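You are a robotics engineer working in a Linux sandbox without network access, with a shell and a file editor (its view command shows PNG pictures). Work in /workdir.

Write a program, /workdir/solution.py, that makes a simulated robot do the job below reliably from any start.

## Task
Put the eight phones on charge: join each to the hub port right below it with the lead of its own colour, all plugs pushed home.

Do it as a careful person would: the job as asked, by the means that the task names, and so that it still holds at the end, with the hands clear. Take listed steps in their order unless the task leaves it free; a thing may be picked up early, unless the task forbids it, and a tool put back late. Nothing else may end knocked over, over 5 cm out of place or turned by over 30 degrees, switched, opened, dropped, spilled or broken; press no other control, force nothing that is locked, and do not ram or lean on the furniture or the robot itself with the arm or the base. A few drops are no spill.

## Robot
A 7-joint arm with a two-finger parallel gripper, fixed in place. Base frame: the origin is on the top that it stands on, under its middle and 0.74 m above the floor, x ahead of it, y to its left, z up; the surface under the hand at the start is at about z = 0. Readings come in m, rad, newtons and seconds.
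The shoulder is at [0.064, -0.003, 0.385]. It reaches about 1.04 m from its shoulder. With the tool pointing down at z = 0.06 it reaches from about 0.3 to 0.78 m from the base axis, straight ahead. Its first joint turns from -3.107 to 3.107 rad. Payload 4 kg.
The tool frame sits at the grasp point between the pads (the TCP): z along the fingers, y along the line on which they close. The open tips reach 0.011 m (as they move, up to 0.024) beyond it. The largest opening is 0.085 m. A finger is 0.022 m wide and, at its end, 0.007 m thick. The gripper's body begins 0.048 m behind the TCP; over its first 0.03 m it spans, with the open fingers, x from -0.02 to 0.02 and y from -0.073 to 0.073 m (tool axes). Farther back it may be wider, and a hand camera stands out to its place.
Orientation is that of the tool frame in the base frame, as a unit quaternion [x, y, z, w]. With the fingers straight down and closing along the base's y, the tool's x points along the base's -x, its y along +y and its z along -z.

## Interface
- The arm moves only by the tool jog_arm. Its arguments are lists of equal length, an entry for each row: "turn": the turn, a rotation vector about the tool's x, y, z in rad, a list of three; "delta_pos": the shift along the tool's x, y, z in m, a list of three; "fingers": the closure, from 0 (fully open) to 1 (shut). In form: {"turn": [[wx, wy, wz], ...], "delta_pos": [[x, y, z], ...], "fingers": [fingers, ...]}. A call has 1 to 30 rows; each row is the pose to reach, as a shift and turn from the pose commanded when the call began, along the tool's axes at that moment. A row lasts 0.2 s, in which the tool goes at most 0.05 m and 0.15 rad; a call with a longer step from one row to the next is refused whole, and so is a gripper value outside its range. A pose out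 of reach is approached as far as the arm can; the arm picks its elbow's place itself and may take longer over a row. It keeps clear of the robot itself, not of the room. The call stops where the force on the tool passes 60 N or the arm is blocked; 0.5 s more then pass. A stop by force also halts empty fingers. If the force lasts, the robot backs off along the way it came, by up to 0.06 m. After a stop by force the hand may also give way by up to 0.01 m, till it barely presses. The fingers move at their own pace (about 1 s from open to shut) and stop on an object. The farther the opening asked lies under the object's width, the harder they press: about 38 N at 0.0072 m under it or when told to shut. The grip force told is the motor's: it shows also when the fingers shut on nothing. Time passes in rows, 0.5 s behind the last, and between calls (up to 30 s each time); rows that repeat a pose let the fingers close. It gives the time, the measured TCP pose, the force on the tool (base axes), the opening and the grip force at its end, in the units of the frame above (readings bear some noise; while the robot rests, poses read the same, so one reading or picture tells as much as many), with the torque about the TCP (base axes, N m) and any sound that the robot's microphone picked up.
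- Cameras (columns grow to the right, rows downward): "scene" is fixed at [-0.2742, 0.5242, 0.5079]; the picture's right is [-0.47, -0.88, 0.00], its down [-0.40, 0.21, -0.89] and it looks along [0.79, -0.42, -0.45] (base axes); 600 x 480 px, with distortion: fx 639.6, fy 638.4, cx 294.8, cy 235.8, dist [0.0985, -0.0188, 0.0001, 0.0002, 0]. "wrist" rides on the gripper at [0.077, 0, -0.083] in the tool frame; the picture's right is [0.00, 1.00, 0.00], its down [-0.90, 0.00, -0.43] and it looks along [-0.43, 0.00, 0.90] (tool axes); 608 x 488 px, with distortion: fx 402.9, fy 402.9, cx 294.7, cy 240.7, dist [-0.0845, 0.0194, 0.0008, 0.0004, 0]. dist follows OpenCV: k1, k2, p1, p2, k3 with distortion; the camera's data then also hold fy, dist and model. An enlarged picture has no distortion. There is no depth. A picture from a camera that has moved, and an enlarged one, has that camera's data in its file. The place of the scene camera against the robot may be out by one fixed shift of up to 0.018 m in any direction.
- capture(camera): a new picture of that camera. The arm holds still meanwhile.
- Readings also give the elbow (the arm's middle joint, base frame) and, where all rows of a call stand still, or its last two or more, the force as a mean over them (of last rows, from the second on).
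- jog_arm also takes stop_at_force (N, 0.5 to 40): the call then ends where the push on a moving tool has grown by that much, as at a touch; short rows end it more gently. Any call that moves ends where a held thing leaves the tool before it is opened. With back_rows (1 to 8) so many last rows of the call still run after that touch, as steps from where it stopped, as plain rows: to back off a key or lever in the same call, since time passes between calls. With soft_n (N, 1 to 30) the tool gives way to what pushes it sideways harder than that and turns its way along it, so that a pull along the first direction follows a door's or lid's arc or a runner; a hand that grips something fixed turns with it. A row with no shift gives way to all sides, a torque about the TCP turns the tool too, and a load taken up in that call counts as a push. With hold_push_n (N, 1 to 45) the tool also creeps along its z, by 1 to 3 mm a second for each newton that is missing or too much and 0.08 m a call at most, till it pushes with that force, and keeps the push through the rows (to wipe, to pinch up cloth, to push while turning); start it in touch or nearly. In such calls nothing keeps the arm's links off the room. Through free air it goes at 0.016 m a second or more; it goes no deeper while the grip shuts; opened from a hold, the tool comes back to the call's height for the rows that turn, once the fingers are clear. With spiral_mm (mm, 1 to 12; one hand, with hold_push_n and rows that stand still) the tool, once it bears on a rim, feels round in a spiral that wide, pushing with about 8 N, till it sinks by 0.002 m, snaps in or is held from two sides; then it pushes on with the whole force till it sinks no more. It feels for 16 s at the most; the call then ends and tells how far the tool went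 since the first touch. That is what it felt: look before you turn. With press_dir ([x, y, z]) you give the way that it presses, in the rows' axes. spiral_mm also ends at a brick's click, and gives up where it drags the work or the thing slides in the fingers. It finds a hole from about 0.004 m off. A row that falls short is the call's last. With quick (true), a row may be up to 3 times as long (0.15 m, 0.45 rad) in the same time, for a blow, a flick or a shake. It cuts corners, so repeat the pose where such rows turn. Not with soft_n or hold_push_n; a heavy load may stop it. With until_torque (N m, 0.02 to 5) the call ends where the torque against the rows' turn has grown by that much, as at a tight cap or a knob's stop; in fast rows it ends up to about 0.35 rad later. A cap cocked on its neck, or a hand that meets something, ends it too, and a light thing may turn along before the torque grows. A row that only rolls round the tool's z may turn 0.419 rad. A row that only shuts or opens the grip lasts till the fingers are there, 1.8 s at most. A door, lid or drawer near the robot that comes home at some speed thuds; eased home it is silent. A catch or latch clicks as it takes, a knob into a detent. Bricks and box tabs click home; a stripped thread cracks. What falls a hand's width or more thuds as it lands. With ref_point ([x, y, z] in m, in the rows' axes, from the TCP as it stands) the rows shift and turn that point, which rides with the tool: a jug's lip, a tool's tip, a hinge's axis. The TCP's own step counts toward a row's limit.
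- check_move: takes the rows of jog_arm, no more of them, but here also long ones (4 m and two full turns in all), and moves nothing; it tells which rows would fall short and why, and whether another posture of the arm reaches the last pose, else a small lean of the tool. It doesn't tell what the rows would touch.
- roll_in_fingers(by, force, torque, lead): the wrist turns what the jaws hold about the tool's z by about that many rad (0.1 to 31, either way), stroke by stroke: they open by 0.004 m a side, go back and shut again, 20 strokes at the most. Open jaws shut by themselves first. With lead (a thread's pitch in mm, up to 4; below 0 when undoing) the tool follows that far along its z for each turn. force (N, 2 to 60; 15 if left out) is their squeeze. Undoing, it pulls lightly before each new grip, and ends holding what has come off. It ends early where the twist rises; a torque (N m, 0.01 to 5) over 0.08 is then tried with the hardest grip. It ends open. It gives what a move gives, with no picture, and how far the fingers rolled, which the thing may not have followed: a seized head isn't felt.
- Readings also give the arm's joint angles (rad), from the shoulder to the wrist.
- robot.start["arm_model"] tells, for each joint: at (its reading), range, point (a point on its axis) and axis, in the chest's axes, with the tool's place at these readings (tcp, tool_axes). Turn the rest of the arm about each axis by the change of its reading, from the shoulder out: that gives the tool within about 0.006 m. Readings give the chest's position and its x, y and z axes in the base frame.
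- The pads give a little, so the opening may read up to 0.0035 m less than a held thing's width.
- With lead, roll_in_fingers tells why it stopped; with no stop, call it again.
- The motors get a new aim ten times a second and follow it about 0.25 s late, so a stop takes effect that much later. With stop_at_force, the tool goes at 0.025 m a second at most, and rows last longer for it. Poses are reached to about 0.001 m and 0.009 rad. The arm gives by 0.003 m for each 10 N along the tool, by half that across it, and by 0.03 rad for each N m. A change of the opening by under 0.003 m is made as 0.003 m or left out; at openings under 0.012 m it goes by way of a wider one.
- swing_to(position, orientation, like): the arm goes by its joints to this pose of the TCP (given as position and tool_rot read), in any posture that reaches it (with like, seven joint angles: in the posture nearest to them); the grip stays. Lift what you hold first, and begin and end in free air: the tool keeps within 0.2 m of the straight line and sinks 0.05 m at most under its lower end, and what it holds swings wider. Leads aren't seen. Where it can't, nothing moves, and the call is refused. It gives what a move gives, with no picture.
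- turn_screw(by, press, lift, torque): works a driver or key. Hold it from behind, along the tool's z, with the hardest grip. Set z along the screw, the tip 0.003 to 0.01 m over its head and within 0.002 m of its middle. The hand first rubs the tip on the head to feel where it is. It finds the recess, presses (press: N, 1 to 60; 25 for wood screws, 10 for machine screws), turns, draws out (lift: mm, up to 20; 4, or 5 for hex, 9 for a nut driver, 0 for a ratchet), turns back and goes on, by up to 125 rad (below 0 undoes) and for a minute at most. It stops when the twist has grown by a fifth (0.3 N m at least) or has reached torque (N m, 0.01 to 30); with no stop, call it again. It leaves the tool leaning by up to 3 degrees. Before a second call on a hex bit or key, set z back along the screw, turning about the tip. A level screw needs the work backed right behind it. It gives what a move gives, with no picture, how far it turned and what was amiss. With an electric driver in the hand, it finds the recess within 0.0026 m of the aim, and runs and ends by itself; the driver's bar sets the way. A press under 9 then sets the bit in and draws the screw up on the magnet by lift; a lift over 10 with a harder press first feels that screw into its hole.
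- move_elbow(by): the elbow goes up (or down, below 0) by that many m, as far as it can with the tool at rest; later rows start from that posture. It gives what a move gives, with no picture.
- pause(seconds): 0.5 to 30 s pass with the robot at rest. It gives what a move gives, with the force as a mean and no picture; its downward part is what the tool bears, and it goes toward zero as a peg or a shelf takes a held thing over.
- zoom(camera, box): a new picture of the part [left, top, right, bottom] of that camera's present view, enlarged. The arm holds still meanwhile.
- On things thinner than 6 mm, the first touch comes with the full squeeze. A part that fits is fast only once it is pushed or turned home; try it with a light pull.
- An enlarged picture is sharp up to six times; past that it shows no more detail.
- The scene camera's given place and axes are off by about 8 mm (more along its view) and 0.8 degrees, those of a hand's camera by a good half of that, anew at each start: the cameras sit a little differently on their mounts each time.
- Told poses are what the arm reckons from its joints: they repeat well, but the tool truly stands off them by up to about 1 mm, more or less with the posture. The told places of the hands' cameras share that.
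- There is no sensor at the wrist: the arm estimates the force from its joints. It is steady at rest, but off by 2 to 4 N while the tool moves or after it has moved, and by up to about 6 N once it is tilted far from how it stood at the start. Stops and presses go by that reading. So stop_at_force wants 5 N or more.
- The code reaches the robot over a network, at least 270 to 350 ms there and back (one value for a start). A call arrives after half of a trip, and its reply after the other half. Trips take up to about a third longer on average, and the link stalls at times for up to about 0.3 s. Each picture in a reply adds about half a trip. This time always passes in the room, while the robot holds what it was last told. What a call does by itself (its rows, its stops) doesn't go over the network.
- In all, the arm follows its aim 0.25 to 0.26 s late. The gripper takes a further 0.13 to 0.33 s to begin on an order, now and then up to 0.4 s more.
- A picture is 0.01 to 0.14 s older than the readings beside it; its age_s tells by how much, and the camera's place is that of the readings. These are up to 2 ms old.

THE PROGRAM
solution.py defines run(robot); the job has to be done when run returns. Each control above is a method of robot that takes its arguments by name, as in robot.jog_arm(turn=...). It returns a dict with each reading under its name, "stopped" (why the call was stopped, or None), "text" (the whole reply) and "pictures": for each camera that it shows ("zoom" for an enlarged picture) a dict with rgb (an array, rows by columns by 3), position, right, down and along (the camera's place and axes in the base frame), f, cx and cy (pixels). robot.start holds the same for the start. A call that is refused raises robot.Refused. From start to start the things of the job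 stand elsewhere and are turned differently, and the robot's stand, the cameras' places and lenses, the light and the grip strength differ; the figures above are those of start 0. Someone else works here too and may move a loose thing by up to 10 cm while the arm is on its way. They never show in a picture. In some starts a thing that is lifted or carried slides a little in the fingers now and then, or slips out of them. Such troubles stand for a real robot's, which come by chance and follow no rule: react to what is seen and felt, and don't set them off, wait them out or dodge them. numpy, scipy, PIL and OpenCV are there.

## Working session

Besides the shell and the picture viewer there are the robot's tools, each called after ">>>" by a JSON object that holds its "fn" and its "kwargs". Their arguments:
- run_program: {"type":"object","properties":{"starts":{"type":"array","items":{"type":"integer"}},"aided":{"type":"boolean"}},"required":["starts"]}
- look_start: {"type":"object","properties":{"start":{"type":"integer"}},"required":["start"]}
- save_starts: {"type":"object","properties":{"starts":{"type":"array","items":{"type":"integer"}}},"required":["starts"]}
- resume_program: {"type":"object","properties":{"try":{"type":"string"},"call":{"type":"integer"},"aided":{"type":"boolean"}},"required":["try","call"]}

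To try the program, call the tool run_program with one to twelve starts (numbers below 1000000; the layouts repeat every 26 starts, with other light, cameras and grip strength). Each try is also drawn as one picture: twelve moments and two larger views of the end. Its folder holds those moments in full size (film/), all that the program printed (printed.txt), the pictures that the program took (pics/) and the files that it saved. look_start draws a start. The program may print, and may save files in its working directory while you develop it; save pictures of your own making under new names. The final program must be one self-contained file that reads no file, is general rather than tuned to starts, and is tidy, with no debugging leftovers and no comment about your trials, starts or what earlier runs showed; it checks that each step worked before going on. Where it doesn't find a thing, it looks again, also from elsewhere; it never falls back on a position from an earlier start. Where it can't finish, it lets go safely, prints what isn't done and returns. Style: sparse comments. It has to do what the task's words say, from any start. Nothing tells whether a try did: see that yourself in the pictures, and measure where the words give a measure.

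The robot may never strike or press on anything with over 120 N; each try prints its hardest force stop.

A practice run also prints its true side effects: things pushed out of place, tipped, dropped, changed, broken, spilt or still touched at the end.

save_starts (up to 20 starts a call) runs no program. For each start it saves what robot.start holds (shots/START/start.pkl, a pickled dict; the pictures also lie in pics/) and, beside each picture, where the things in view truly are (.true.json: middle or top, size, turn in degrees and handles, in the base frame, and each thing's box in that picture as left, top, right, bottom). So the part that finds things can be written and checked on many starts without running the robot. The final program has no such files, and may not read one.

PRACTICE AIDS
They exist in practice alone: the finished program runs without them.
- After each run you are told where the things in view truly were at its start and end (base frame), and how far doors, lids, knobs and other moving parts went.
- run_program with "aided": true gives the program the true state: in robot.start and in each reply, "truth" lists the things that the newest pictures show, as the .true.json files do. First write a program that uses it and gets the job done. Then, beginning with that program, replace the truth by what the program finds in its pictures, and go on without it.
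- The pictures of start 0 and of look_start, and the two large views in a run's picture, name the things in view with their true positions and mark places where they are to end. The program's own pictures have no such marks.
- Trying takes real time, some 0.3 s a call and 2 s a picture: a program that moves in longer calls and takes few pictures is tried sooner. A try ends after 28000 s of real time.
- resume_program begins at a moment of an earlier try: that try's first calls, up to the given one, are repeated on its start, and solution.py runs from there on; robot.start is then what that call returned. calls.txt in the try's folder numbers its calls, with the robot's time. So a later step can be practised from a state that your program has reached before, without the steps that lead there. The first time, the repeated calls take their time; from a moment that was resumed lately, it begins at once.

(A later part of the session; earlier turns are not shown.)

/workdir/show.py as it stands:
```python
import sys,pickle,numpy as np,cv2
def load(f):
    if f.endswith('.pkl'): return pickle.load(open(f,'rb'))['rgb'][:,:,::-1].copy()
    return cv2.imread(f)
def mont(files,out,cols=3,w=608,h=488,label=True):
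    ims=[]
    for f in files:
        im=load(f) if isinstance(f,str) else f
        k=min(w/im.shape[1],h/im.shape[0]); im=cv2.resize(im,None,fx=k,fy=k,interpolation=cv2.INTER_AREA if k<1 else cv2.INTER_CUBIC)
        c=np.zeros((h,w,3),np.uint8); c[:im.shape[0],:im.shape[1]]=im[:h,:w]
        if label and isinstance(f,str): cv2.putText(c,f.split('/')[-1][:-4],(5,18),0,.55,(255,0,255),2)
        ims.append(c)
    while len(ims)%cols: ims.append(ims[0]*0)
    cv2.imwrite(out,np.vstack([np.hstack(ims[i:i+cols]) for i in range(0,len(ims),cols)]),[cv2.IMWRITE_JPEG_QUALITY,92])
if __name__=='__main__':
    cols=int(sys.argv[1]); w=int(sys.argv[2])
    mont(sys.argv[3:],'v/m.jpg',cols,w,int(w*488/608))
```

>>> {"fn": "run_program", "kwargs": {"starts": [0]}}

```text
start 0: the program ran to its end; ended at 91 s after 53 calls; force stops 0; side effects: none; picture: runs/007_start0/film.png
truly, at the start (base frame, m): red charging lead middle [0.296, 0.216, 0.002]; wide red plug middle [0.287, 0.287, 0.004], turned -6.0 degrees; small red plug middle [0.321, 0.282, 0.004], turned -6.0 degrees; yellow charging lead middle [0.517, 0.221, 0.002]; wide yellow plug middle [0.5, 0.291, 0.004], turned 0.0 degrees; small yellow plug middle [0.534, 0.29, 0.004], turned 0.0 degrees; blue charging lead middle [0.253, 0.135, 0.002]; wide blue plug middle [0.225, 0.202, 0.004], turned 9.0 degrees; small blue plug middle [0.259, 0.206, 0.004], turned 9.0 degrees; white charging lead middle [0.376, 0.222, 0.002]; wide white plug middle [0.359, 0.292, 0.004], turned 0.0 degrees; small white plug middle [0.393, 0.291, 0.004], turned 0.0 degrees; green charging lead middle [0.621, 0.154, 0.003]; wide green plug middle [0.639, 0.225, 0.004], turned -28.0 degrees; small green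 plug middle [0.668, 0.207, 0.004], turned -28.0 degrees; purple charging lead middle [0.675, 0.236, 0.002]
truly, at the end (base frame, m): red charging lead middle [0.296, 0.216, 0.002]; wide red plug middle [0.287, 0.287, 0.004], turned -6.0 degrees; small red plug middle [0.321, 0.282, 0.004], turned -6.0 degrees; yellow charging lead middle [0.517, 0.221, 0.002]; wide yellow plug middle [0.5, 0.291, 0.004], turned 0.0 degrees; small yellow plug middle [0.534, 0.29, 0.004], turned 0.0 degrees; blue charging lead middle [0.253, 0.135, 0.002]; wide blue plug middle [0.225, 0.202, 0.004], turned 9.0 degrees; small blue plug middle [0.259, 0.206, 0.004], turned 9.0 degrees; white charging lead middle [0.376, 0.222, 0.002]; wide white plug middle [0.359, 0.292, 0.004], turned 0.0 degrees; small white plug middle [0.393, 0.291, 0.004], turned 0.0 degrees; green charging lead middle [0.621, 0.154, 0.003]; wide green plug middle [0.639, 0.225, 0.004], turned -28.0 degrees; small green plug middle [0.668, 0.207, 0.004], turned -28.0 degrees; purple charging lead middle [0.675, 0.236, 0.002]
] [-2.0, 0.8, 0.6]
18 [0.  0.  0.3] err [0.3 0.4 0.5] [-2.8   0.    0.01] [-2.6, 0.4, 2.3]
19 [0.  0.  0.3] err [0.3 0.4 0.2] [-2.8   0.    0.01] [-2.6, 0.4, 2.3]
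20 [0.  0.  0.3] err [ 0.3  0.4 -0.1] [-2.8   0.    0.01] [-2.5, 0.5, 2.3]
21 [0.  0.  0.3] err [0.3 0.5 0.7] [-2.8   0.    0.01] [-1.1, 1.3, 0.4]
22 [0.  0.  0.3] err [0.2 0.5 0.3] [-2.8   0.    0.01] [-1.1, 1.3, 0.3]
23 [0.  0.  0.3] err [ 0.3  0.5 -0. ] [-2.8   0.    0.01] [-1.1, 1.3, 0.3]
24 [0. 2. 0.] err [-0.2 -0.2  0.9] [-2.8   0.    0.01] [-1.0, -0.8, 0.5]
25 [0. 2. 0.] err [ 0.3  0.8 -0.2] [-2.8   0.    0.01] [-2.8, -0.9, 1.6]
26 [0. 2. 0.] err [ 0.4  0.2 -0. ] [-2.8   0.    0.01] [-1.8, -0.3, 0.4]
27 [0. 2. 0.] err [0.4 0.5 0.2] [-1.39  0.97  3.01] [-3.1, 2.1, 2.2]
28 [0. 2. 0.] err [-0.2  0.   0.1] [-2.8   0.    0.01] [-2.0, 0.7, 0.8]
29 [0. 2. 0.] err [0.2 0.3 0.2] [-2.8   0.    0.01] [-1.0, -0.8, 0.2]
30 [0. 2. 0.] err [0.5 0.4 0.4] [-2.8   0.    0.01] [-2.9, -0.7, 0.1]
31 [0. 2. 0.] err [0.  0.3 0.4] [-2.8   0.    0.01] [-2.2, -0.3, 1.1]
32 [ 0.81 -2.93 -6.71] err [0.69 0.33 0.41] [0. 0. 0.] [-1.1, 1.2, -0.4]
33 [-7.01  2.51  4.95] err [-0.1  -0.39  0.86] [-1.4  -1.4  -0.21] [-1.2, 0.1, -0.1]
34 [-0.82 -5.37  4.37] err [0.82 0.09 0.29] [0. 0. 0.] [-1.8, 0.2, -0.4]
35 [-6.4  -3.57  3.11] err [-0.17 -0.05  0.59] [0. 0. 0.] [-1.8, 0.4, -0.9]
36 [-11.25   1.93  -2.91] err [ 0.58 -0.48  0.7 ] [-2.8   0.    0.01] [-1.3, 0.7, 0.5]
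37 [ 0.55 -0.38  1.01] err [ 0.53 -0.1   0.58] [-2.8   0.    0.01] [-1.4, 2.0, 1.3]
38 [ 3.47 -3.79  7.1 ] err [-0.14 -0.01 -0.02] [-2.8   0.    0.01] [-1.1, 1.7, 0.5]
39 [3.63 4.22 5.82] err [-0.07  0.07  0.56] [-3.   -0.21  1.41] [-3.3, -0.9, -0.3]
pause err [-0.17 -0.13  0.86] [-2.8   0.    0.01] [-3.2, -0.3, 0.6]
pause err [-0.17 -0.13  0.86] [-2.8   0.    0.01] [-3.2, -0.3, 0.6]
pause err [-0.17 -0.13  0.86] [-2.8   0.    0.01] [-3.2, -0.3, 0.6]
0 [ 0. 20.  0.] err [-0.07  0.27  0.46] [-2.8   0.    0.01] [-2.9, 0.4, 0.6]
1 [ -0. -20.  -0.] err [ 0.33 -0.03  0.16] [-2.8   0.    0.01] [-2.3, 1.4, 2.3]
2 [ 0. 20.  0.] err [ 0.03  0.07 -0.04] [-2.8   0.    0.01] [-0.9, -0.9, 0.4]
3 [ -0. -20.  -0.] err [ 0.03 -0.03  0.36] [-2.8   0.    0.01] [-1.3, 2.2, 1.0]
4 [ 0. 20.  0.] err [0.03 0.17 0.06] [-2.8   0.    0.01] [-3.9, -0.4, 0.0]
5 [ -0. -20.  -0.] err [ 0.23 -0.03  0.36] [-2.8   0.    0.01] [-2.6, 0.3, 0.4]
6 [ 0. 20.  0.] err [ 0.13 -0.03  0.26] [-2.8   0.    0.01] [-3.4, 0.3, 0.7]
7 [ -0. -20.  -0.] err [0.43 0.47 0.56] [-2.8   0.    0.01] [-1.9, 2.0, 0.1]
```

```bash
cd /workdir; cat $(ls -d runs/* | tail -1)/printed.txt
```

```text
0 [0. 0. 0.] err [0.  0.  0.2] [-2.8   0.    0.01] [-3.0, 1.5, 1.7]
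1 [0. 0. 0.] err [-0.1  0.   0.2] [-2.8   0.    0.01] [-3.0, 1.4, 1.7]
2 [0. 0. 0.] err [0.  0.  0.2] [-2.8   0.    0.01] [-2.9, 1.5, 1.7]
3 [0. 0. 0.] err [-0.1  0.   0.2] [-2.8   0.    0.01] [-3.0, 1.5, 1.7]
4 [0. 0. 0.] err [-0.1  0.   0.2] [-2.8   0.    0.01] [-3.0, 1.5, 1.7]
5 [0. 0. 0.] err [-0.1  0.   0.2] [-2.8   0.    0.01] [-3.0, 1.4, 1.7]
6 [0. 0. 0.] err [-0.1  0.   0.2] [-2.8   0.    0.01] [-3.0, 1.5, 1.7]
7 [0. 0. 0.] err [0.  0.  0.2] [-2.8   0.    0.01] [-2.9, 1.4, 1.7]
8 [0.3 0.  0. ] err [-0.4  0.   0.2] [-2.8   0.    0.01] [-3.0, 1.4, 1.7]
9 [0.3 0.  0. ] err [ 0.3 -0.3  0.2] [-2.8   0.    0.01] [-2.2, -0.1, 0.9]
10 [0.3 0.  0. ] err [-0.2 -0.3  0.1] [-2.8   0.    0.01] [-2.1, -0.1, 0.9]
11 [0.3 0.  0. ] err [-0.1  0.2  0.2] [-2.8   0.    0.01] [-2.5, 0.0, 0.7]
12 [0.3 0.  0. ] err [-0.3  0.1  0.3] [-2.8   0.    0.01] [-2.6, 0.0, 0.8]
13 [0.3 0.  0. ] err [ 0.6 -0.5  0.4] [-2.8   0.    0.01] [-1.7, 0.9, 0.3]
14 [0.3 0.  0. ] err [ 0.1 -0.5  0.3] [-2.8   0.    0.01] [-1.8, 0.9, 0.2]
15 [0.3 0.  0. ] err [0.4 0.6 0.5] [-2.8   0.    0.01] [-2.1, 0.8, 0.6]
16 [0.  0.  0.3] err [0.4 0.5 0.2] [-2.8   0.    0.01] [-2.0, 0.8, 0.6]
17 [0.  0.  0.3] err [ 0.4  0.5 -0.1] [-2.8   0.    0.01] [-2.0, 0.8, 0.6]
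18 [0.  0.  0.3] err [0.3 0.4 0.5] [-2.8   0.    0.01] [-2.6, 0.4, 2.3]
19 [0.  0.  0.3] err [0.3 0.4 0.2] [-2.8   0.    0.01] [-2.6, 0.4, 2.3]
20 [0.  0.  0.3] err [ 0.3  0.4 -0.1] [-2.8   0.    0.01] [-2.5, 0.5, 2.3]
21 [0.  0.  0.3] err [0.3 0.5 0.7] [-2.8   0.    0.01] [-1.1, 1.3, 0.4]
22 [0.  0.  0.3] err [0.2 0.5 0.3] [-2.8   0.    0.01] [-1.1, 1.3, 0.3]
23 [0.  0.  0.3] err [ 0.3  0.5 -0. ] [-2.8   0.    0.01] [-1.1, 1.3, 0.3]
24 [0. 2. 0.] err [-0.2 -0.2  0.9] [-2.8   0.    0.01] [-1.0, -0.8, 0.5]
25 [0. 2. 0.] err [ 0.3  0.8 -0.2] [-2.8   0.    0.01] [-2.8, -0.9, 1.6]
26 [0. 2. 0.] err [ 0.4  0.2 -0. ] [-2.8   0.    0.01] [-1.8, -0.3, 0.4]
27 [0. 2. 0.] err [0.4 0.5 0.2] [-1.39  0.97  3.01] [-3.1, 2.1, 2.2]
28 [0. 2. 0.] err [-0.2  0.   0.1] [-2.8   0.    0.01] [-2.0, 0.7, 0.8]
29 [0. 2. 0.] err [0.2 0.3 0.2] [-2.8   0.    0.01] [-1.0, -0.8, 0.2]
30 [0. 2. 0.] err [0.5 0.4 0.4] [-2.8   0.    0.01] [-2.9, -0.7, 0.1]
31 [0. 2. 0.] err [0.  0.3 0.4] [-2.8   0.    0.01] [-2.2, -0.3, 1.1]
32 [ 0.81 -2.93 -6.71] err [0.69 0.33 0.41] [0. 0. 0.] [-1.1, 1.2, -0.4]
33 [-7.01  2.51  4.95] err [-0.1  -0.39  0.86] [-1.4  -1.4  -0.21] [-1.2, 0.1, -0.1]
34 [-0.82 -5.37  4.37] err [0.82 0.09 0.29] [0. 0. 0.] [-1.8, 0.2, -0.4]
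35 [-6.4  -3.57  3.11] err [-0.17 -0.05  0.59] [0. 0. 0.] [-1.8, 0.4, -0.9]
36 [-11.25   1.93  -2.91] err [ 0.58 -0.48  0.7 ] [-2.8   0.    0.01] [-1.3, 0.7, 0.5]
37 [ 0.55 -0.38  1.01] err [ 0.53 -0.1   0.58] [-2.8   0.    0.01] [-1.4, 2.0, 1.3]
38 [ 3.47 -3.79  7.1 ] err [-0.14 -0.01 -0.02] [-2.8   0.    0.01] [-1.1, 1.7, 0.5]
39 [3.63 4.22 5.82] err [-0.07  0.07  0.56] [-3.   -0.21  1.41] [-3.3, -0.9, -0.3]
pause err [-0.17 -0.13  0.86] [-2.8   0.    0.01] [-3.2, -0.3, 0.6]
pause err [-0.17 -0.13  0.86] [-2.8   0.    0.01] [-3.2, -0.3, 0.6]
pause err [-0.17 -0.13  0.86] [-2.8   0.    0.01] [-3.2, -0.3, 0.6]
0 [ 0. 20.  0.] err [-0.07  0.27  0.46] [-2.8   0.    0.01] [-2.9, 0.4, 0.6]
1 [ -0. -20.  -0.] err [ 0.33 -0.03  0.16] [-2.8   0.    0.01] [-2.3, 1.4, 2.3]
2 [ 0. 20.  0.] err [ 0.03  0.07 -0.04] [-2.8   0.    0.01] [-0.9, -0.9, 0.4]
3 [ -0. -20.  -0.] err [ 0.03 -0.03  0.36] [-2.8   0.    0.01] [-1.3, 2.2, 1.0]
4 [ 0. 20.  0.] err [0.03 0.17 0.06] [-2.8   0.    0.01] [-3.9, -0.4, 0.0]
5 [ -0. -20.  -0.] err [ 0.23 -0.03  0.36] [-2.8   0.    0.01] [-2.6, 0.3, 0.4]
6 [ 0. 20.  0.] err [ 0.13 -0.03  0.26] [-2.8   0.    0.01] [-3.4, 0.3, 0.7]
7 [ -0. -20.  -0.] err [0.43 0.47 0.56] [-2.8   0.    0.01] [-1.9, 2.0, 0.1]
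```

```bash
cd /workdir; cat > xlib.py <<'E'
import numpy as np, cv2, pickle, time
from scipy.spatial.transform import Rotation as Rot
np.set_printoptions(precision=4,suppress=True,linewidth=200)
LOG=open('log.txt','w')
def log(*a): print(*a,file=LOG,flush=True)
def Rz(a): return Rot.from_rotvec([0,0,a]).as_matrix()
def tool_R(yaw=0., tilt=0., flip=False):
    z=np.array([0,np.sin(tilt),-np.cos(tilt)]); x=np.array([0,-np.cos(tilt),-np.sin(tilt)])
    if flip: x=-x
    return Rz(yaw)@np.column_stack([x,np.cross(z,x),z])
class Arm:
    def __init__(s,robot,f=0.):
        s.r=robot; s.last=robot.start; s.f=f; s.sync()
    def sync(s): s.cp=s.p; s.cR=s.R; s.var=1.
    def take(s,o):
        if 'position' in o: s.last=o
        return o
    @property
    def p(s): return np.array(s.last['position'])
    @property
    def R(s): return Rot.from_quat(s.last['tool_rot']).as_matrix()
    def move(s,p,R=None,f=None,step=0.04,astep=0.12,hold=0,**kw):
        if f is not None: s.f=f
        R0=s.cR; R=R0 if R is None else R; p=np.array(p,float)
        d=R0.T@(p-s.cp); w=Rot.from_matrix(R0.T@R).as_rotvec()
        n=int(max(1,np.ceil(np.linalg.norm(d)/step),np.ceil(np.linalg.norm(w)/astep)))
        if n+hold>30:
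            k=(30-hold)/n
            s.move(s.cp+R0@d*k*.95,R0@Rot.from_rotvec(w*k*.95).as_matrix(),step=step,astep=astep,**kw)
            if s.last['stopped']: return s.last
            return s.move(p,R,step=step,astep=astep,hold=hold,**kw)
        t=np.minimum(np.arange(1,n+1+hold)/n,1)[:,None]
        o=s.take(s.r.jog_arm(turn=(t*w).tolist(),delta_pos=(t*d).tolist(),fingers=[s.f]*len(t),**kw))
        if o['stopped'] or 'hold_push_n' in kw or 'soft_n' in kw or np.linalg.norm(s.p-p)>0.004: s.sync()
        elif np.linalg.norm(o['force'])>7: s.cp=p; s.cR=R
        else:
            s.var+=(np.linalg.norm(d)/0.15)**2+0.02; k=s.var/(s.var+1); s.var*=1-k
            s.cp=p+k*(s.p-p); s.cR=Rot.from_rotvec(0.3*Rot.from_matrix(s.R@R.T).as_rotvec()).as_matrix()@R
        return o
    def swing(s,p,R,like=None):
        kw={} if like is None else dict(like=list(like))
        o=s.take(s.r.swing_to(position=list(map(float,p)),orientation=Rot.from_matrix(R).as_quat().tolist(),**kw)); s.sync(); return o
    def cap(s,name,cam='wrist'):
        o=s.r.capture(camera=cam); pic=o['pictures'][cam]; s.save(name,pic,o); return pic
    def zoom(s,name,box,cam='wrist'):
        o=s.r.zoom(camera=cam,box=[int(b) for b in box]); pic=o['pictures']['zoom']; s.save(name,pic,o); return pic
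    def save(s,name,pic,o={}):
        pic=dict(pic); pic['tp']=s.p; pic['tR']=s.R; pic['w']=s.last['gripper_width']; pic['truth']=o.get('truth')
        pickle.dump(pic,open(name+'.pkl','wb'))
    def say(s,tag):
        o=s.last
        extra=[l for l in o['text'].split('\n') if not l.startswith(('clock','position','tool_rot','force:','moment','gripper_','joint','elbow','chest'))]
        log(tag,'p',o['position'],'F',o['force'],'w',o['gripper_width'],o['gripper_force'],extra)
E
cat > e1.py <<'E'
def run(robot):
    a=Arm(robot)
    o=a.swing([0.35,0.25,0.25],tool_R(),like=[0.7,0.6,0,1.5,0,1.0,-2.3])
    th=0.3; R=tool_R(0.016,th)
    a.move([0.36,0.28,0.15],R)
    p=np.array([0.359,0.283,0.0275])
    a.move(p+[0,0,0.03],R,f=0.65,hold=3)
    a.move(p,R,step=0.01); a.say('down')
    a.move(p,R,f=1); a.say('shut')
    a.move([0.383,0.30,0.0495],R); a.say('far');a.cap('a'); a.zoom('a1',[240,240,360,400])
    a.move([0.383,0.32,0.0495],R); a.say('near');a.cap('b'); a.zoom('b1',[240,290,350,380]); a.cap('bs','scene')
    a.move([0.383,0.345,0.0495],R,step=0.002,stop_at_force=8); a.say('touch');a.cap('c'); a.zoom('c1',[240,290,350,380])
    a.move(a.cp,R,hold=5,hold_push_n=25,spiral_mm=4,press_dir=list(a.cR.T@[0,1,0])); a.say('spiral');a.cap('d'); a.zoom('d1',[240,290,350,380])
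    a.move(a.cp,R,f=0.7); a.say('open')
    a.move(a.cp+[0,-0.01,0.05],R); a.say('up'); a.cap('e'); a.zoom('e1',[220,200,380,330]); a.cap('es','scene')
E
cat xlib.py e1.py > solution.py
```

```text
(no output)
```

>>> {"fn": "run_program", "kwargs": {"starts": [0]}}

```text
start 0: the program ran to its end; ended at 45 s after 23 calls; force stops 0; side effects: none; picture: runs/008_start0/film.png
truly, at the start (base frame, m): red charging lead middle [0.296, 0.216, 0.002]; wide red plug middle [0.287, 0.287, 0.004], turned -6.0 degrees; small red plug middle [0.321, 0.282, 0.004], turned -6.0 degrees; yellow charging lead middle [0.517, 0.221, 0.002]; wide yellow plug middle [0.5, 0.291, 0.004], turned 0.0 degrees; small yellow plug middle [0.534, 0.29, 0.004], turned 0.0 degrees; blue charging lead middle [0.253, 0.135, 0.002]; wide blue plug middle [0.225, 0.202, 0.004], turned 9.0 degrees; small blue plug middle [0.259, 0.206, 0.004], turned 9.0 degrees; white charging lead middle [0.376, 0.222, 0.002]; wide white plug middle [0.359, 0.292, 0.004], turned 0.0 degrees; small white plug middle [0.393, 0.291, 0.004], turned 0.0 degrees; green charging lead middle [0.621, 0.154, 0.003]; wide green plug middle [0.639, 0.225, 0.004], turned -28.0 degrees; small green plug middle [0.668, 0.207, 0.004], turned -28.0 degrees; purple charging lead middle [0.675, 0.236, 0.002]
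truly, at the end (base frame, m): red charging lead middle [0.296, 0.216, 0.002]; wide red plug middle [0.287, 0.287, 0.004], turned -6.0 degrees; small red plug middle [0.321, 0.282, 0.004], turned -6.0 degrees; yellow charging lead middle [0.517, 0.221, 0.002]; wide yellow plug middle [0.5, 0.291, 0.004], turned 0.0 degrees; small yellow plug middle [0.534, 0.29, 0.004], turned 0.0 degrees; blue charging lead middle [0.253, 0.135, 0.002]; wide blue plug middle [0.225, 0.202, 0.004], turned 9.0 degrees; small blue plug middle [0.259, 0.206, 0.004], turned 9.0 degrees; white charging lead middle [0.392, 0.266, 0.01]; wide white plug middle [0.38, 0.337, 0.031], turned 1.0 degrees; small white plug middle [0.4, 0.333, 0.004], turned 10.0 degrees; green charging lead middle [0.621, 0.154, 0.003]; purple charging lead middle [0.675, 0.236, 0.002]; wide purple plug middle [0.666, 0.308, 0.004], turned -7.0 degrees; small purple plug middle [0.7, 0.302, 0.004], turned -7.0 degrees
```

```bash
cd /workdir; D=$(ls -d runs/* | tail -1); cat $D/log.txt; cat $D/calls.txt | tr '\n' ';'; python3 show.py 3 608 $D/{a,a1,b,b1,c1,d1,e,e1,es}.pkl
```

```text
down p [0.3587, 0.2829, 0.0273] F [-1.6, -1.4, 1.2] w 0.0293 0.1 []
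shut p [0.3584, 0.2829, 0.0273] F [-1.5, -0.5, 0.8] w 0.016 37.7 []
far p [0.3824, 0.2997, 0.0498] F [-2.6, -0.6, -0.7] w 0.016 37.4 []
near p [0.3829, 0.3209, 0.0497] F [-3.1, -1.1, -0.6] w 0.016 38.0 []
touch p [0.3831, 0.323, 0.0491] F [-1.5, -1.6, -1.7] w 0.016 38.3 ["stopped in row 6: the force on the tool changed by as much as was asked; the commanded pose now lies on the row's line, as far along as the tool got"]
spiral p [0.3806, 0.3319, 0.0586] F [-1.9, -2.8, 0.1] w 0.016 38.3 ['mean force: [-1.76, -9.83, 1.55]', 'the tool went since the first touch: [-0.0032, 0.0091, 0.009]', 'stopped in row 6: it sank and bears again, or is held from two sides; the commanded pose is now the measured one']
open p [0.3809, 0.3322, 0.0586] F [-2.9, 2.5, -1.5] w 0.0255 0.0 []
up p [0.3801, 0.3216, 0.1086] F [-2.8, 1.7, 1.3] w 0.0255 0.0 []
1 13.2 s swing_to;2 14.7 s jog_arm;3 16.9 s jog_arm;4 18.4 s jog_arm;5 19.9 s jog_arm;6 21.2 s jog_arm;7 21.6 s capture;8 22.1 s zoom;9 23.3 s jog_arm;10 23.6 s capture;11 24.2 s zoom;12 24.7 s capture;13 26.9 s jog_arm;14 27.4 s capture;15 27.9 s zoom;16 38.8 s jog_arm;17 39.2 s capture;18 39.8 s zoom;19 41.9 s jog_arm;20 43.2 s jog_arm;21 43.5 s capture;22 44.1 s zoom;23 44.7 s capture;
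```

View /workdir/v/m.jpg

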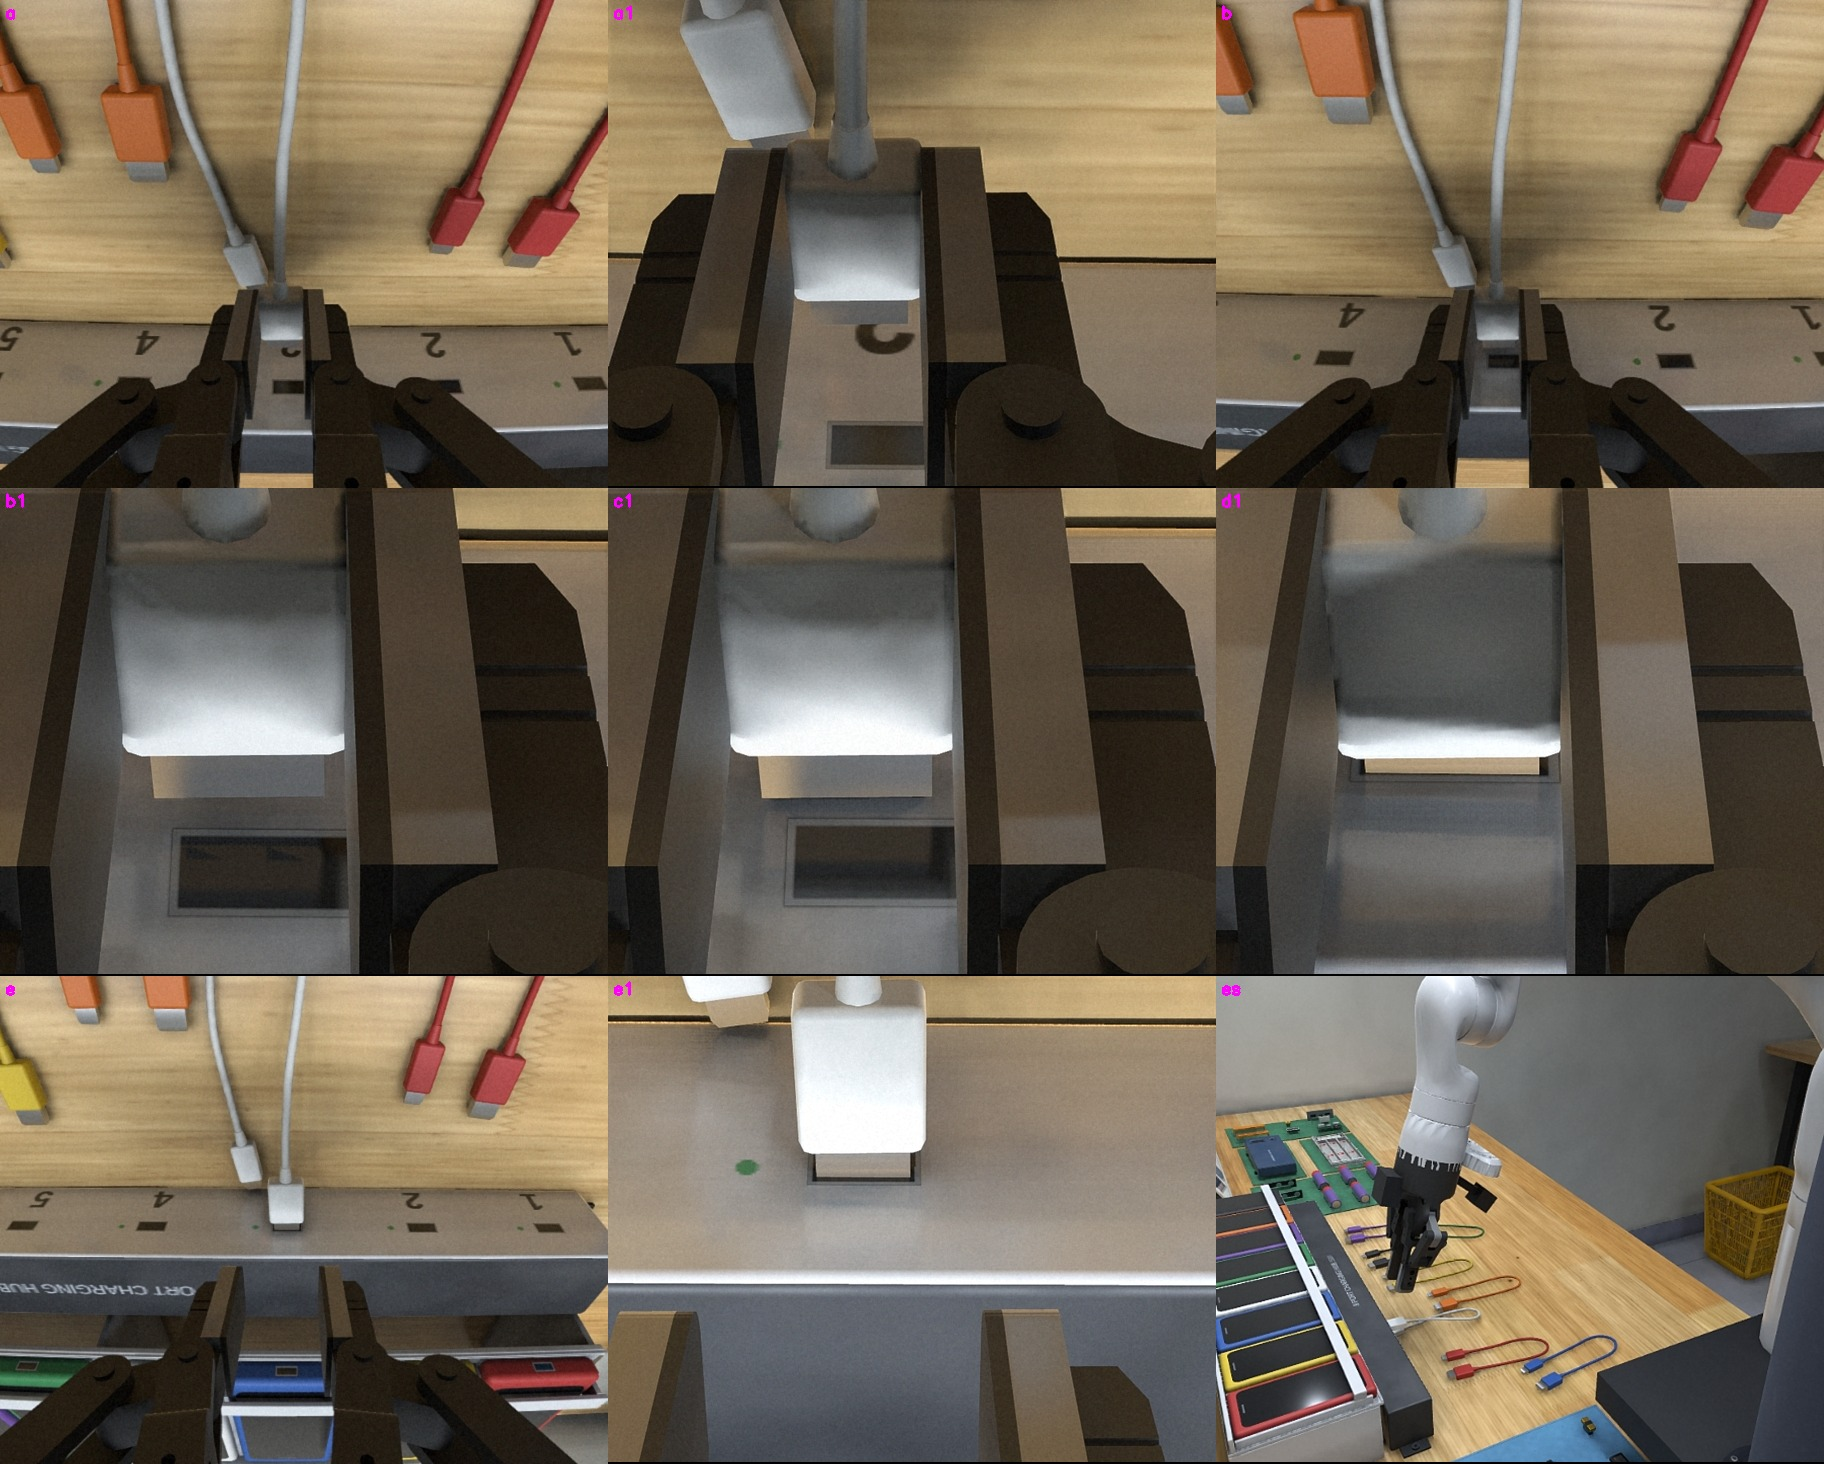

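```bash
cd /workdir; cat > e1.py <<'E'
def run(robot):
    a=Arm(robot,f=1.); a.say('start')
    a.take(robot.pause(seconds=0.5)); a.sync(); a.say('s')
    R=a.cR
    for i in range(14):
        a.move(a.cp+[0,0.001,0],R); a.say('in %d %.4f'%(i,a.cp[1]))
        if a.last['force'][1]<-40: break
    a.zoom('a1',[240,290,350,380])
    for i in range(26):
        a.move(a.cp+[0,-0.001,0],R); a.say('out %d %.4f'%(i,a.cp[1]))
    a.zoom('b1',[240,290,350,380])
    for i in range(26):
        a.move(a.cp+[0,0.001,0],R); a.say('in %d %.4f'%(i,a.cp[1]))
        if a.last['force'][1]<-40: break
    a.move(a.p+[0,-0.001,0],R,f=0.7); a.say('open')
    a.move(a.cp+[0,-0.01,0.05],R); a.say('up'); a.cap('e'); a.zoom('e1',[220,200,380,330])
E
cat xlib.py e1.py > solution.py; sed -i 's/s.r=robot; s.last=robot.start;/s.r=robot; s.last=robot.start if "position" in robot.start else robot.pause(seconds=0.5);/' xlib.py;  cat xlib.py e1.py > solution.py
```

```text
(no output)
```

>>> {"fn": "resume_program", "kwargs": {"try": "runs/008_start0", "call": 16}}

```text
start 0: the program ran to its end; ended at 117 s after 73 calls; force stops 0; side effects: none; picture: runs/009_start0/film.png
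truly, at the start (base frame, m): red charging lead middle [0.296, 0.216, 0.002]; wide red plug middle [0.287, 0.287, 0.004], turned -6.0 degrees; small red plug middle [0.321, 0.282, 0.004], turned -6.0 degrees; yellow charging lead middle [0.517, 0.221, 0.002]; wide yellow plug middle [0.5, 0.291, 0.004], turned 0.0 degrees; small yellow plug middle [0.534, 0.29, 0.004], turned 0.0 degrees; blue charging lead middle [0.253, 0.135, 0.002]; wide blue plug middle [0.225, 0.202, 0.004], turned 9.0 degrees; small blue plug middle [0.259, 0.206, 0.004], turned 9.0 degrees; white charging lead middle [0.376, 0.222, 0.002]; wide white plug middle [0.359, 0.292, 0.004], turned 0.0 degrees; small white plug middle [0.393, 0.291, 0.004], turned 0.0 degrees; green charging lead middle [0.621, 0.154, 0.003]; wide green plug middle [0.639, 0.225, 0.004], turned -28.0 degrees; small green plug middle [0.668, 0.207, 0.004], turned -28.0 degrees; purple charging lead middle [0.675, 0.236, 0.002]
truly, at the end (base frame, m): red charging lead middle [0.296, 0.216, 0.002]; wide red plug middle [0.287, 0.287, 0.004], turned -6.0 degrees; small red plug middle [0.321, 0.282, 0.004], turned -6.0 degrees; yellow charging lead middle [0.517, 0.221, 0.002]; wide yellow plug middle [0.5, 0.291, 0.004], turned 0.0 degrees; small yellow plug middle [0.534, 0.29, 0.004], turned 0.0 degrees; blue charging lead middle [0.253, 0.135, 0.002]; wide blue plug middle [0.225, 0.202, 0.004], turned 9.0 degrees; small blue plug middle [0.259, 0.206, 0.004], turned 9.0 degrees; white charging lead middle [0.393, 0.266, 0.009]; wide white plug middle [0.38, 0.337, 0.03], turned 2.0 degrees; small white plug middle [0.4, 0.333, 0.004], turned 10.0 degrees; green charging lead middle [0.621, 0.154, 0.003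]; small green plug middle [0.668, 0.207, 0.004], turned -28.0 degrees; purple charging lead middle [0.675, 0.236, 0.002]; wide purple plug middle [0.666, 0.308, 0.004], turned -7.0 degrees
```

```bash
cd /workdir; D=$(ls -d runs/* | tail -1); cat $D/log.txt | cut -c1-150; python3 show.py 3 500 $D/{a1,b1,e1}.pkl
```

```text
start p [0.3808, 0.3319, 0.0584] F [-1.9, -2.8, 0.1] w 0.016 37.1 ['mean force: [-1.76, -9.83, 1.55]', 'the tool went since the first touch: [-0.0032,
s p [0.3808, 0.3318, 0.0584] F [-2.2, -2.9, 0.0] w 0.016 38.1 ['mean force: [-2.1, -2.72, -0.01]']
in 0 0.3323 p [0.3809, 0.3318, 0.0585] F [-2.8, -4.2, 0.6] w 0.016 37.8 []
in 1 0.3333 p [0.3808, 0.3318, 0.0585] F [-2.4, -6.5, 1.2] w 0.016 37.6 []
in 2 0.3343 p [0.3809, 0.3319, 0.0585] F [-3.1, -7.9, 1.8] w 0.016 38.1 []
in 3 0.3353 p [0.3809, 0.3319, 0.0586] F [-2.8, -10.0, 2.6] w 0.016 37.7 []
in 4 0.3319 p [0.3809, 0.3319, 0.0586] F [-2.8, -9.9, 2.4] w 0.016 38.2 []
in 5 0.3329 p [0.3809, 0.3317, 0.0584] F [-3.8, -11.2, 2.5] w 0.016 37.9 []
in 6 0.3339 p [0.3808, 0.3318, 0.0585] F [-3.4, -12.9, 4.1] w 0.016 37.7 []
in 7 0.3349 p [0.3808, 0.3318, 0.0586] F [-3.9, -14.2, 4.3] w 0.016 37.9 []
in 8 0.3319 p [0.3809, 0.3319, 0.0586] F [-4.8, -15.5, 5.0] w 0.016 37.6 []
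in 9 0.3329 p [0.3808, 0.332, 0.0586] F [-4.6, -17.5, 5.6] w 0.016 37.7 []
in 10 0.3339 p [0.3809, 0.3319, 0.0585] F [-1.3, -18.3, 6.1] w 0.016 38.2 []
in 11 0.3349 p [0.3809, 0.3319, 0.0585] F [-2.1, -19.8, 6.8] w 0.016 37.6 []
in 12 0.3359 p [0.3809, 0.332, 0.0586] F [-2.0, -21.7, 7.3] w 0.016 37.7 []
in 13 0.3320 p [0.3809, 0.332, 0.0586] F [-2.1, -21.6, 7.4] w 0.016 37.7 []
out 0 0.3310 p [0.3809, 0.3321, 0.0586] F [-2.0, -21.6, 7.3] w 0.016 38.2 []
out 1 0.3300 p [0.3808, 0.3319, 0.0584] F [-3.4, -21.5, 5.8] w 0.016 37.7 []
out 2 0.3290 p [0.3808, 0.3318, 0.0583] F [-2.2, -19.3, 3.5] w 0.016 37.7 []
out 3 0.3280 p [0.3808, 0.3317, 0.0583] F [-2.7, -17.1, 2.7] w 0.016 37.8 []
out 4 0.3317 p [0.3808, 0.3317, 0.0582] F [-2.8, -16.2, 4.3] w 0.016 37.5 []
out 5 0.3307 p [0.3808, 0.3319, 0.0583] F [-3.0, -14.4, 3.0] w 0.016 37.8 []
out 6 0.3297 p [0.3809, 0.3318, 0.0583] F [-3.1, -14.3, 3.4] w 0.016 38.1 []
out 7 0.3287 p [0.3809, 0.3318, 0.0583] F [-3.7, -12.3, 2.7] w 0.016 37.7 []
out 8 0.3317 p [0.3809, 0.3317, 0.0582] F [-3.1, -10.9, 2.2] w 0.016 37.2 []
out 9 0.3307 p [0.3809, 0.3319, 0.0584] F [-2.6, -8.8, 2.1] w 0.016 37.8 []
out 10 0.3297 p [0.3808, 0.3318, 0.0584] F [-1.9, -7.3, 1.2] w 0.016 37.8 []
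out 11 0.3302 p [0.3808, 0.3317, 0.0583] F [-2.4, -5.1, 0.5] w 0.016 37.7 []
out 12 0.3301 p [0.3808, 0.3317, 0.0583] F [-2.0, -3.6, 0.0] w 0.016 37.9 []
out 13 0.3297 p [0.3808, 0.3316, 0.0582] F [-2.4, -1.8, -0.7] w 0.016 37.5 []
out 14 0.3294 p [0.3809, 0.3316, 0.0582] F [-2.0, -1.6, -0.6] w 0.016 37.9 []
out 15 0.3290 p [0.3808, 0.3317, 0.0584] F [-0.8, 1.9, -1.0] w 0.016 37.3 []
out 16 0.3286 p [0.3808, 0.3315, 0.0584] F [-0.3, 3.3, -1.7] w 0.016 38.0 []
out 17 0.3282 p [0.3808, 0.3313, 0.0584] F [-0.8, 5.5, -2.3] w 0.016 38.1 []
out 18 0.3278 p [0.3807, 0.331, 0.0585] F [-2.3, 5.5, -1.3] w 0.016 38.3 []
out 19 0.3267 p [0.3817, 0.3258, 0.0588] F [-3.2, 0.9, 0.3] w 0.016 38.1 []
out 20 0.3256 p [0.3809, 0.325, 0.0583] F [-2.4, 2.4, 1.2] w 0.016 37.7 []
out 21 0.3245 p [0.3813, 0.3237, 0.0585] F [-0.6, 1.6, 0.9] w 0.016 37.9 []
out 22 0.3234 p [0.3808, 0.3227, 0.0583] F [-0.6, 1.0, -0.1] w 0.016 37.0 []
out 23 0.3222 p [0.3815, 0.3214, 0.0583] F [-0.5, 1.9, 0.1] w 0.016 37.9 []
out 24 0.3211 p [0.3811, 0.3207, 0.0581] F [-1.5, 3.0, 0.6] w 0.016 37.6 []
out 25 0.3201 p [0.3805, 0.3198, 0.0582] F [-2.8, 1.6, -0.3] w 0.016 38.0 []
in 0 0.3211 p [0.3814, 0.321, 0.0584] F [-2.3, 0.7, 0.7] w 0.016 38.0 []
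in 1 0.3220 p [0.3814, 0.3217, 0.0581] F [-0.4, -0.5, 0.3] w 0.016 37.6 []
in 2 0.3231 p [0.381, 0.3233, 0.0583] F [-2.0, -0.4, 0.6] w 0.016 38.0 []
in 3 0.3241 p [0.3813, 0.3241, 0.0579] F [-0.1, 2.1, 0.5] w 0.016 37.5 []
in 4 0.3252 p [0.381, 0.3258, 0.0581] F [-0.2, 0.3, 0.7] w 0.016 37.9 []
in 5 0.3261 p [0.381, 0.3256, 0.0579] F [-0.4, 0.2, 0.8] w 0.016 38.0 []
in 6 0.3270 p [0.3808, 0.3264, 0.0584] F [-1.3, 0.9, 0.9] w 0.016 37.7 []
in 7 0.3279 p [0.381, 0.3269, 0.0586] F [-1.4, -1.0, 1.8] w 0.016 37.8 []
in 8 0.3287 p [0.3809, 0.328, 0.0588] F [0.7, -1.3, 1.5] w 0.016 38.0 []
in 9 0.3296 p [0.3807, 0.3288, 0.0587] F [-0.5, -4.3, 1.5] w 0.016 38.3 []
in 10 0.3304 p [0.3807, 0.3292, 0.0587] F [-0.6, -5.0, 2.0] w 0.016 37.6 []
in 11 0.3314 p [0.3808, 0.3298, 0.059] F [-1.1, -6.8, 3.1] w 0.016 37.8 []
in 12 0.3324 p [0.3808, 0.3299, 0.059] F [-1.1, -7.2, 3.1] w 0.016 37.3 []
in 13 0.3334 p [0.3807, 0.3301, 0.0591] F [-2.1, -9.1, 3.9] w 0.016 38.0 []
in 14 0.3302 p [0.3808, 0.3302, 0.0591] F [-2.9, -10.5, 4.4] w 0.016 37.9 []
in 15 0.3312 p [0.3805, 0.3302, 0.059] F [-2.4, -10.8, 2.7] w 0.016 38.0 []
in 16 0.3322 p [0.3806, 0.3302, 0.059] F [-3.1, -12.2, 3.6] w 0.016 37.7 []
in 17 0.3332 p [0.3806, 0.3303, 0.0591] F [-3.0, -14.2, 4.3] w 0.016 37.2 []
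in 18 0.3342 p [0.3805, 0.3308, 0.0589] F [-3.0, -15.2, 4.7] w 0.016 37.6 []
in 19 0.3309 p [0.3805, 0.3309, 0.0589] F [-3.4, -16.3, 5.4] w 0.016 38.0 []
in 20 0.3319 p [0.3805, 0.331, 0.0587] F [-1.5, -18.4, 5.7] w 0.016 37.0 []
in 21 0.3329 p [0.3805, 0.3312, 0.0585] F [-3.2, -19.3, 4.7] w 0.016 38.4 []
in 22 0.3339 p [0.3804, 0.3313, 0.0586] F [-1.5, -19.5, 2.9] w 0.016 37.6 []
in 23 0.3349 p [0.3806, 0.3315, 0.0586] F [-2.1, -20.9, 3.4] w 0.016 37.8 []
in 24 0.3317 p [0.3807, 0.3317, 0.0586] F [-2.9, -22.2, 4.1] w 0.016 37.7 []
in 25 0.3327 p [0.3807, 0.3318, 0.0587] F [-2.7, -24.2, 4.6] w 0.016 37.6 []
open p [0.3792, 0.337, 0.0584] F [-3.4, -13.2, 2.4] w 0.0255 0.0 []
up p [0.3797, 0.3339, 0.1093] F [-0.9, 1.5, -0.6] w 0.0255 0.0 []
```

View /workdir/v/m.jpg

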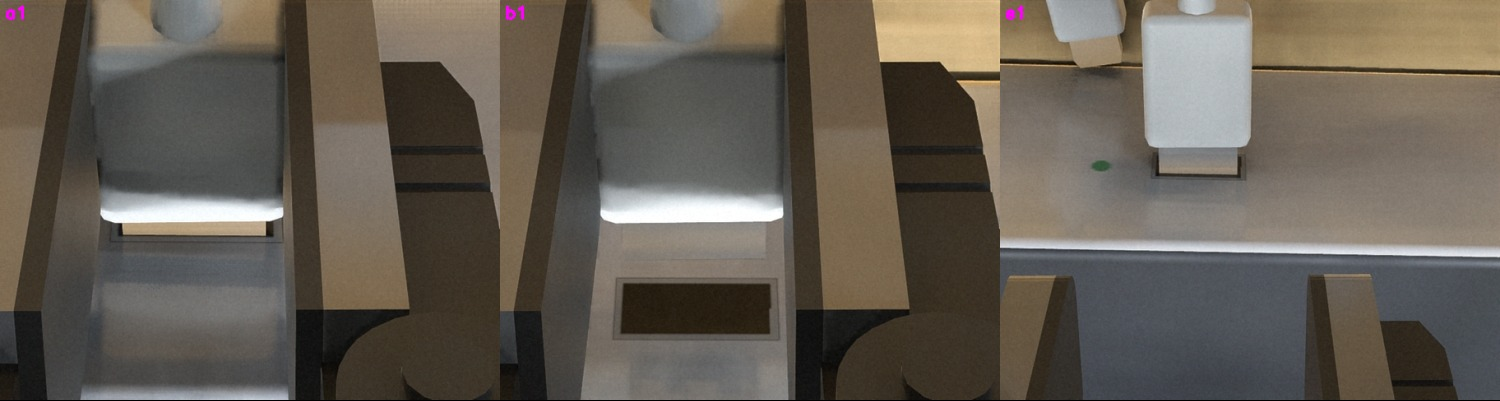

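```bash
cd /workdir; cat > e1.py <<'E'
def run(robot):
    a=Arm(robot,f=1.); 
    R=a.cR
    d=a.cR.T@[0,1,0]
    for k in [0.01,0.005,0.005,0.004,-0.012,-0.012]:
        a.take(robot.jog_arm(turn=[[0,0,0]]*6,delta_pos=[list(d*k*min(i,4)/4) for i in range(1,7)],fingers=[1]*6)); a.say(k)
    a.sync()
    a.move(a.cp,R,f=0.7); a.say('open')
    a.move(a.cp+[0,-0.0,0.08],R)
    R=tool_R(0,0)
    a.move([0.38,0.347+0.077,0.12],R,f=0); a.cap('a'); a.zoom('a1',[235,10,345,100])
    a.move([0.38,0.31,0.12],R,f=0)
    a.move([0.517,0.29+0.04,0.08],tool_R(0,-0.3),f=0); a.cap('b'); a.zoom('b1',[210,100,380,260])
    a.move([0.517,0.29,0.05],tool_R(0,0),f=0); a.cap('c');  a.zoom('c1',[210,160,380,320])
    a.move([0.517,0.29,0.05],tool_R(np.pi*0.45,0),f=0); a.cap('d');  a.zoom('d1',[210,160,380,320])
E
cat xlib.py e1.py > solution.py
```

```text
(no output)
```

>>> {"fn": "resume_program", "kwargs": {"try": "runs/008_start0", "call": 16}}

```text
start 0: the program ran to its end; ended at 69 s after 21 calls; force stops 0; side effects: none; picture: runs/010_start0/film.png
truly, at the start (base frame, m): red charging lead middle [0.296, 0.216, 0.002]; wide red plug middle [0.287, 0.287, 0.004], turned -6.0 degrees; small red plug middle [0.321, 0.282, 0.004], turned -6.0 degrees; yellow charging lead middle [0.517, 0.221, 0.002]; wide yellow plug middle [0.5, 0.291, 0.004], turned 0.0 degrees; small yellow plug middle [0.534, 0.29, 0.004], turned 0.0 degrees; blue charging lead middle [0.253, 0.135, 0.002]; wide blue plug middle [0.225, 0.202, 0.004], turned 9.0 degrees; small blue plug middle [0.259, 0.206, 0.004], turned 9.0 degrees; white charging lead middle [0.376, 0.222, 0.002]; wide white plug middle [0.359, 0.292, 0.004], turned 0.0 degrees; small white plug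 middle [0.393, 0.291, 0.004], turned 0.0 degrees; green charging lead middle [0.621, 0.154, 0.003]; wide green plug middle [0.639, 0.225, 0.004], turned -28.0 degrees; small green plug middle [0.668, 0.207, 0.004], turned -28.0 degrees; purple charging lead middle [0.675, 0.236, 0.002]
truly, at the end (base frame, m): red charging lead middle [0.296, 0.216, 0.002]; wide red plug middle [0.287, 0.287, 0.004], turned -6.0 degrees; small red plug middle [0.321, 0.282, 0.004], turned -6.0 degrees; yellow charging lead middle [0.517, 0.221, 0.002]; wide yellow plug middle [0.5, 0.291, 0.004], turned 0.0 degrees; small yellow plug middle [0.534, 0.29, 0.004], turned 0.0 degrees; blue charging lead middle [0.253, 0.135, 0.002]; wide blue plug middle [0.225, 0.202, 0.004], turned 9.0 degrees; small blue plug middle [0.259, 0.206, 0.004], turned 9.0 degrees; white charging lead middle [0.393, 0.267, 0.017]; wide white plug middle [0.38, 0.339, 0.033], turned 2.0 degrees; small white plug middle [0.4, 0.334, 0.004], turned 10.0 degrees; green charging lead middle [0.621, 0.154, 0.003]; wide green plug middle [0.639, 0.225, 0.004], turned -28.0 degrees; small green plug middle [0.668, 0.207, 0.004], turned -28.0 degrees; purple charging lead middle [0.675, 0.236, 0.002]
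```

```bash
cd /workdir; D=$(ls -d runs/* | tail -1); cat $D/log.txt | cut -c1-150; python3 show.py 2 608 $D/{a1,b1,c1,d1}.pkl
```

```text
0.01 p [0.3809, 0.3323, 0.0588] F [-2.5, -17.8, 5.4] w 0.016 38.1 ['mean force: [-2.57, -17.71, 5.44]']
0.005 p [0.3808, 0.3327, 0.0591] F [-2.9, -25.0, 7.8] w 0.016 38.1 ['mean force: [-2.86, -24.89, 7.84]']
0.005 p [0.3808, 0.333, 0.0591] F [-3.9, -31.6, 12.2] w 0.016 37.5 ['mean force: [-3.94, -31.57, 12.15]']
0.004 p [0.3809, 0.3337, 0.0588] F [-2.5, -36.9, 12.8] w 0.016 37.8 ['mean force: [-2.53, -36.66, 12.54]']
-0.012 p [0.3808, 0.3344, 0.0577] F [-0.5, -16.2, 3.6] w 0.016 37.6 ['mean force: [-0.43, -16.24, 3.47]']
-0.012 p [0.3808, 0.3337, 0.0573] F [-1.2, 4.0, -2.4] w 0.016 37.3 ['mean force: [-1.15, 3.69, -2.49]']
open p [0.3813, 0.3322, 0.0584] F [-1.7, -0.3, -1.2] w 0.026 0.0 []
```

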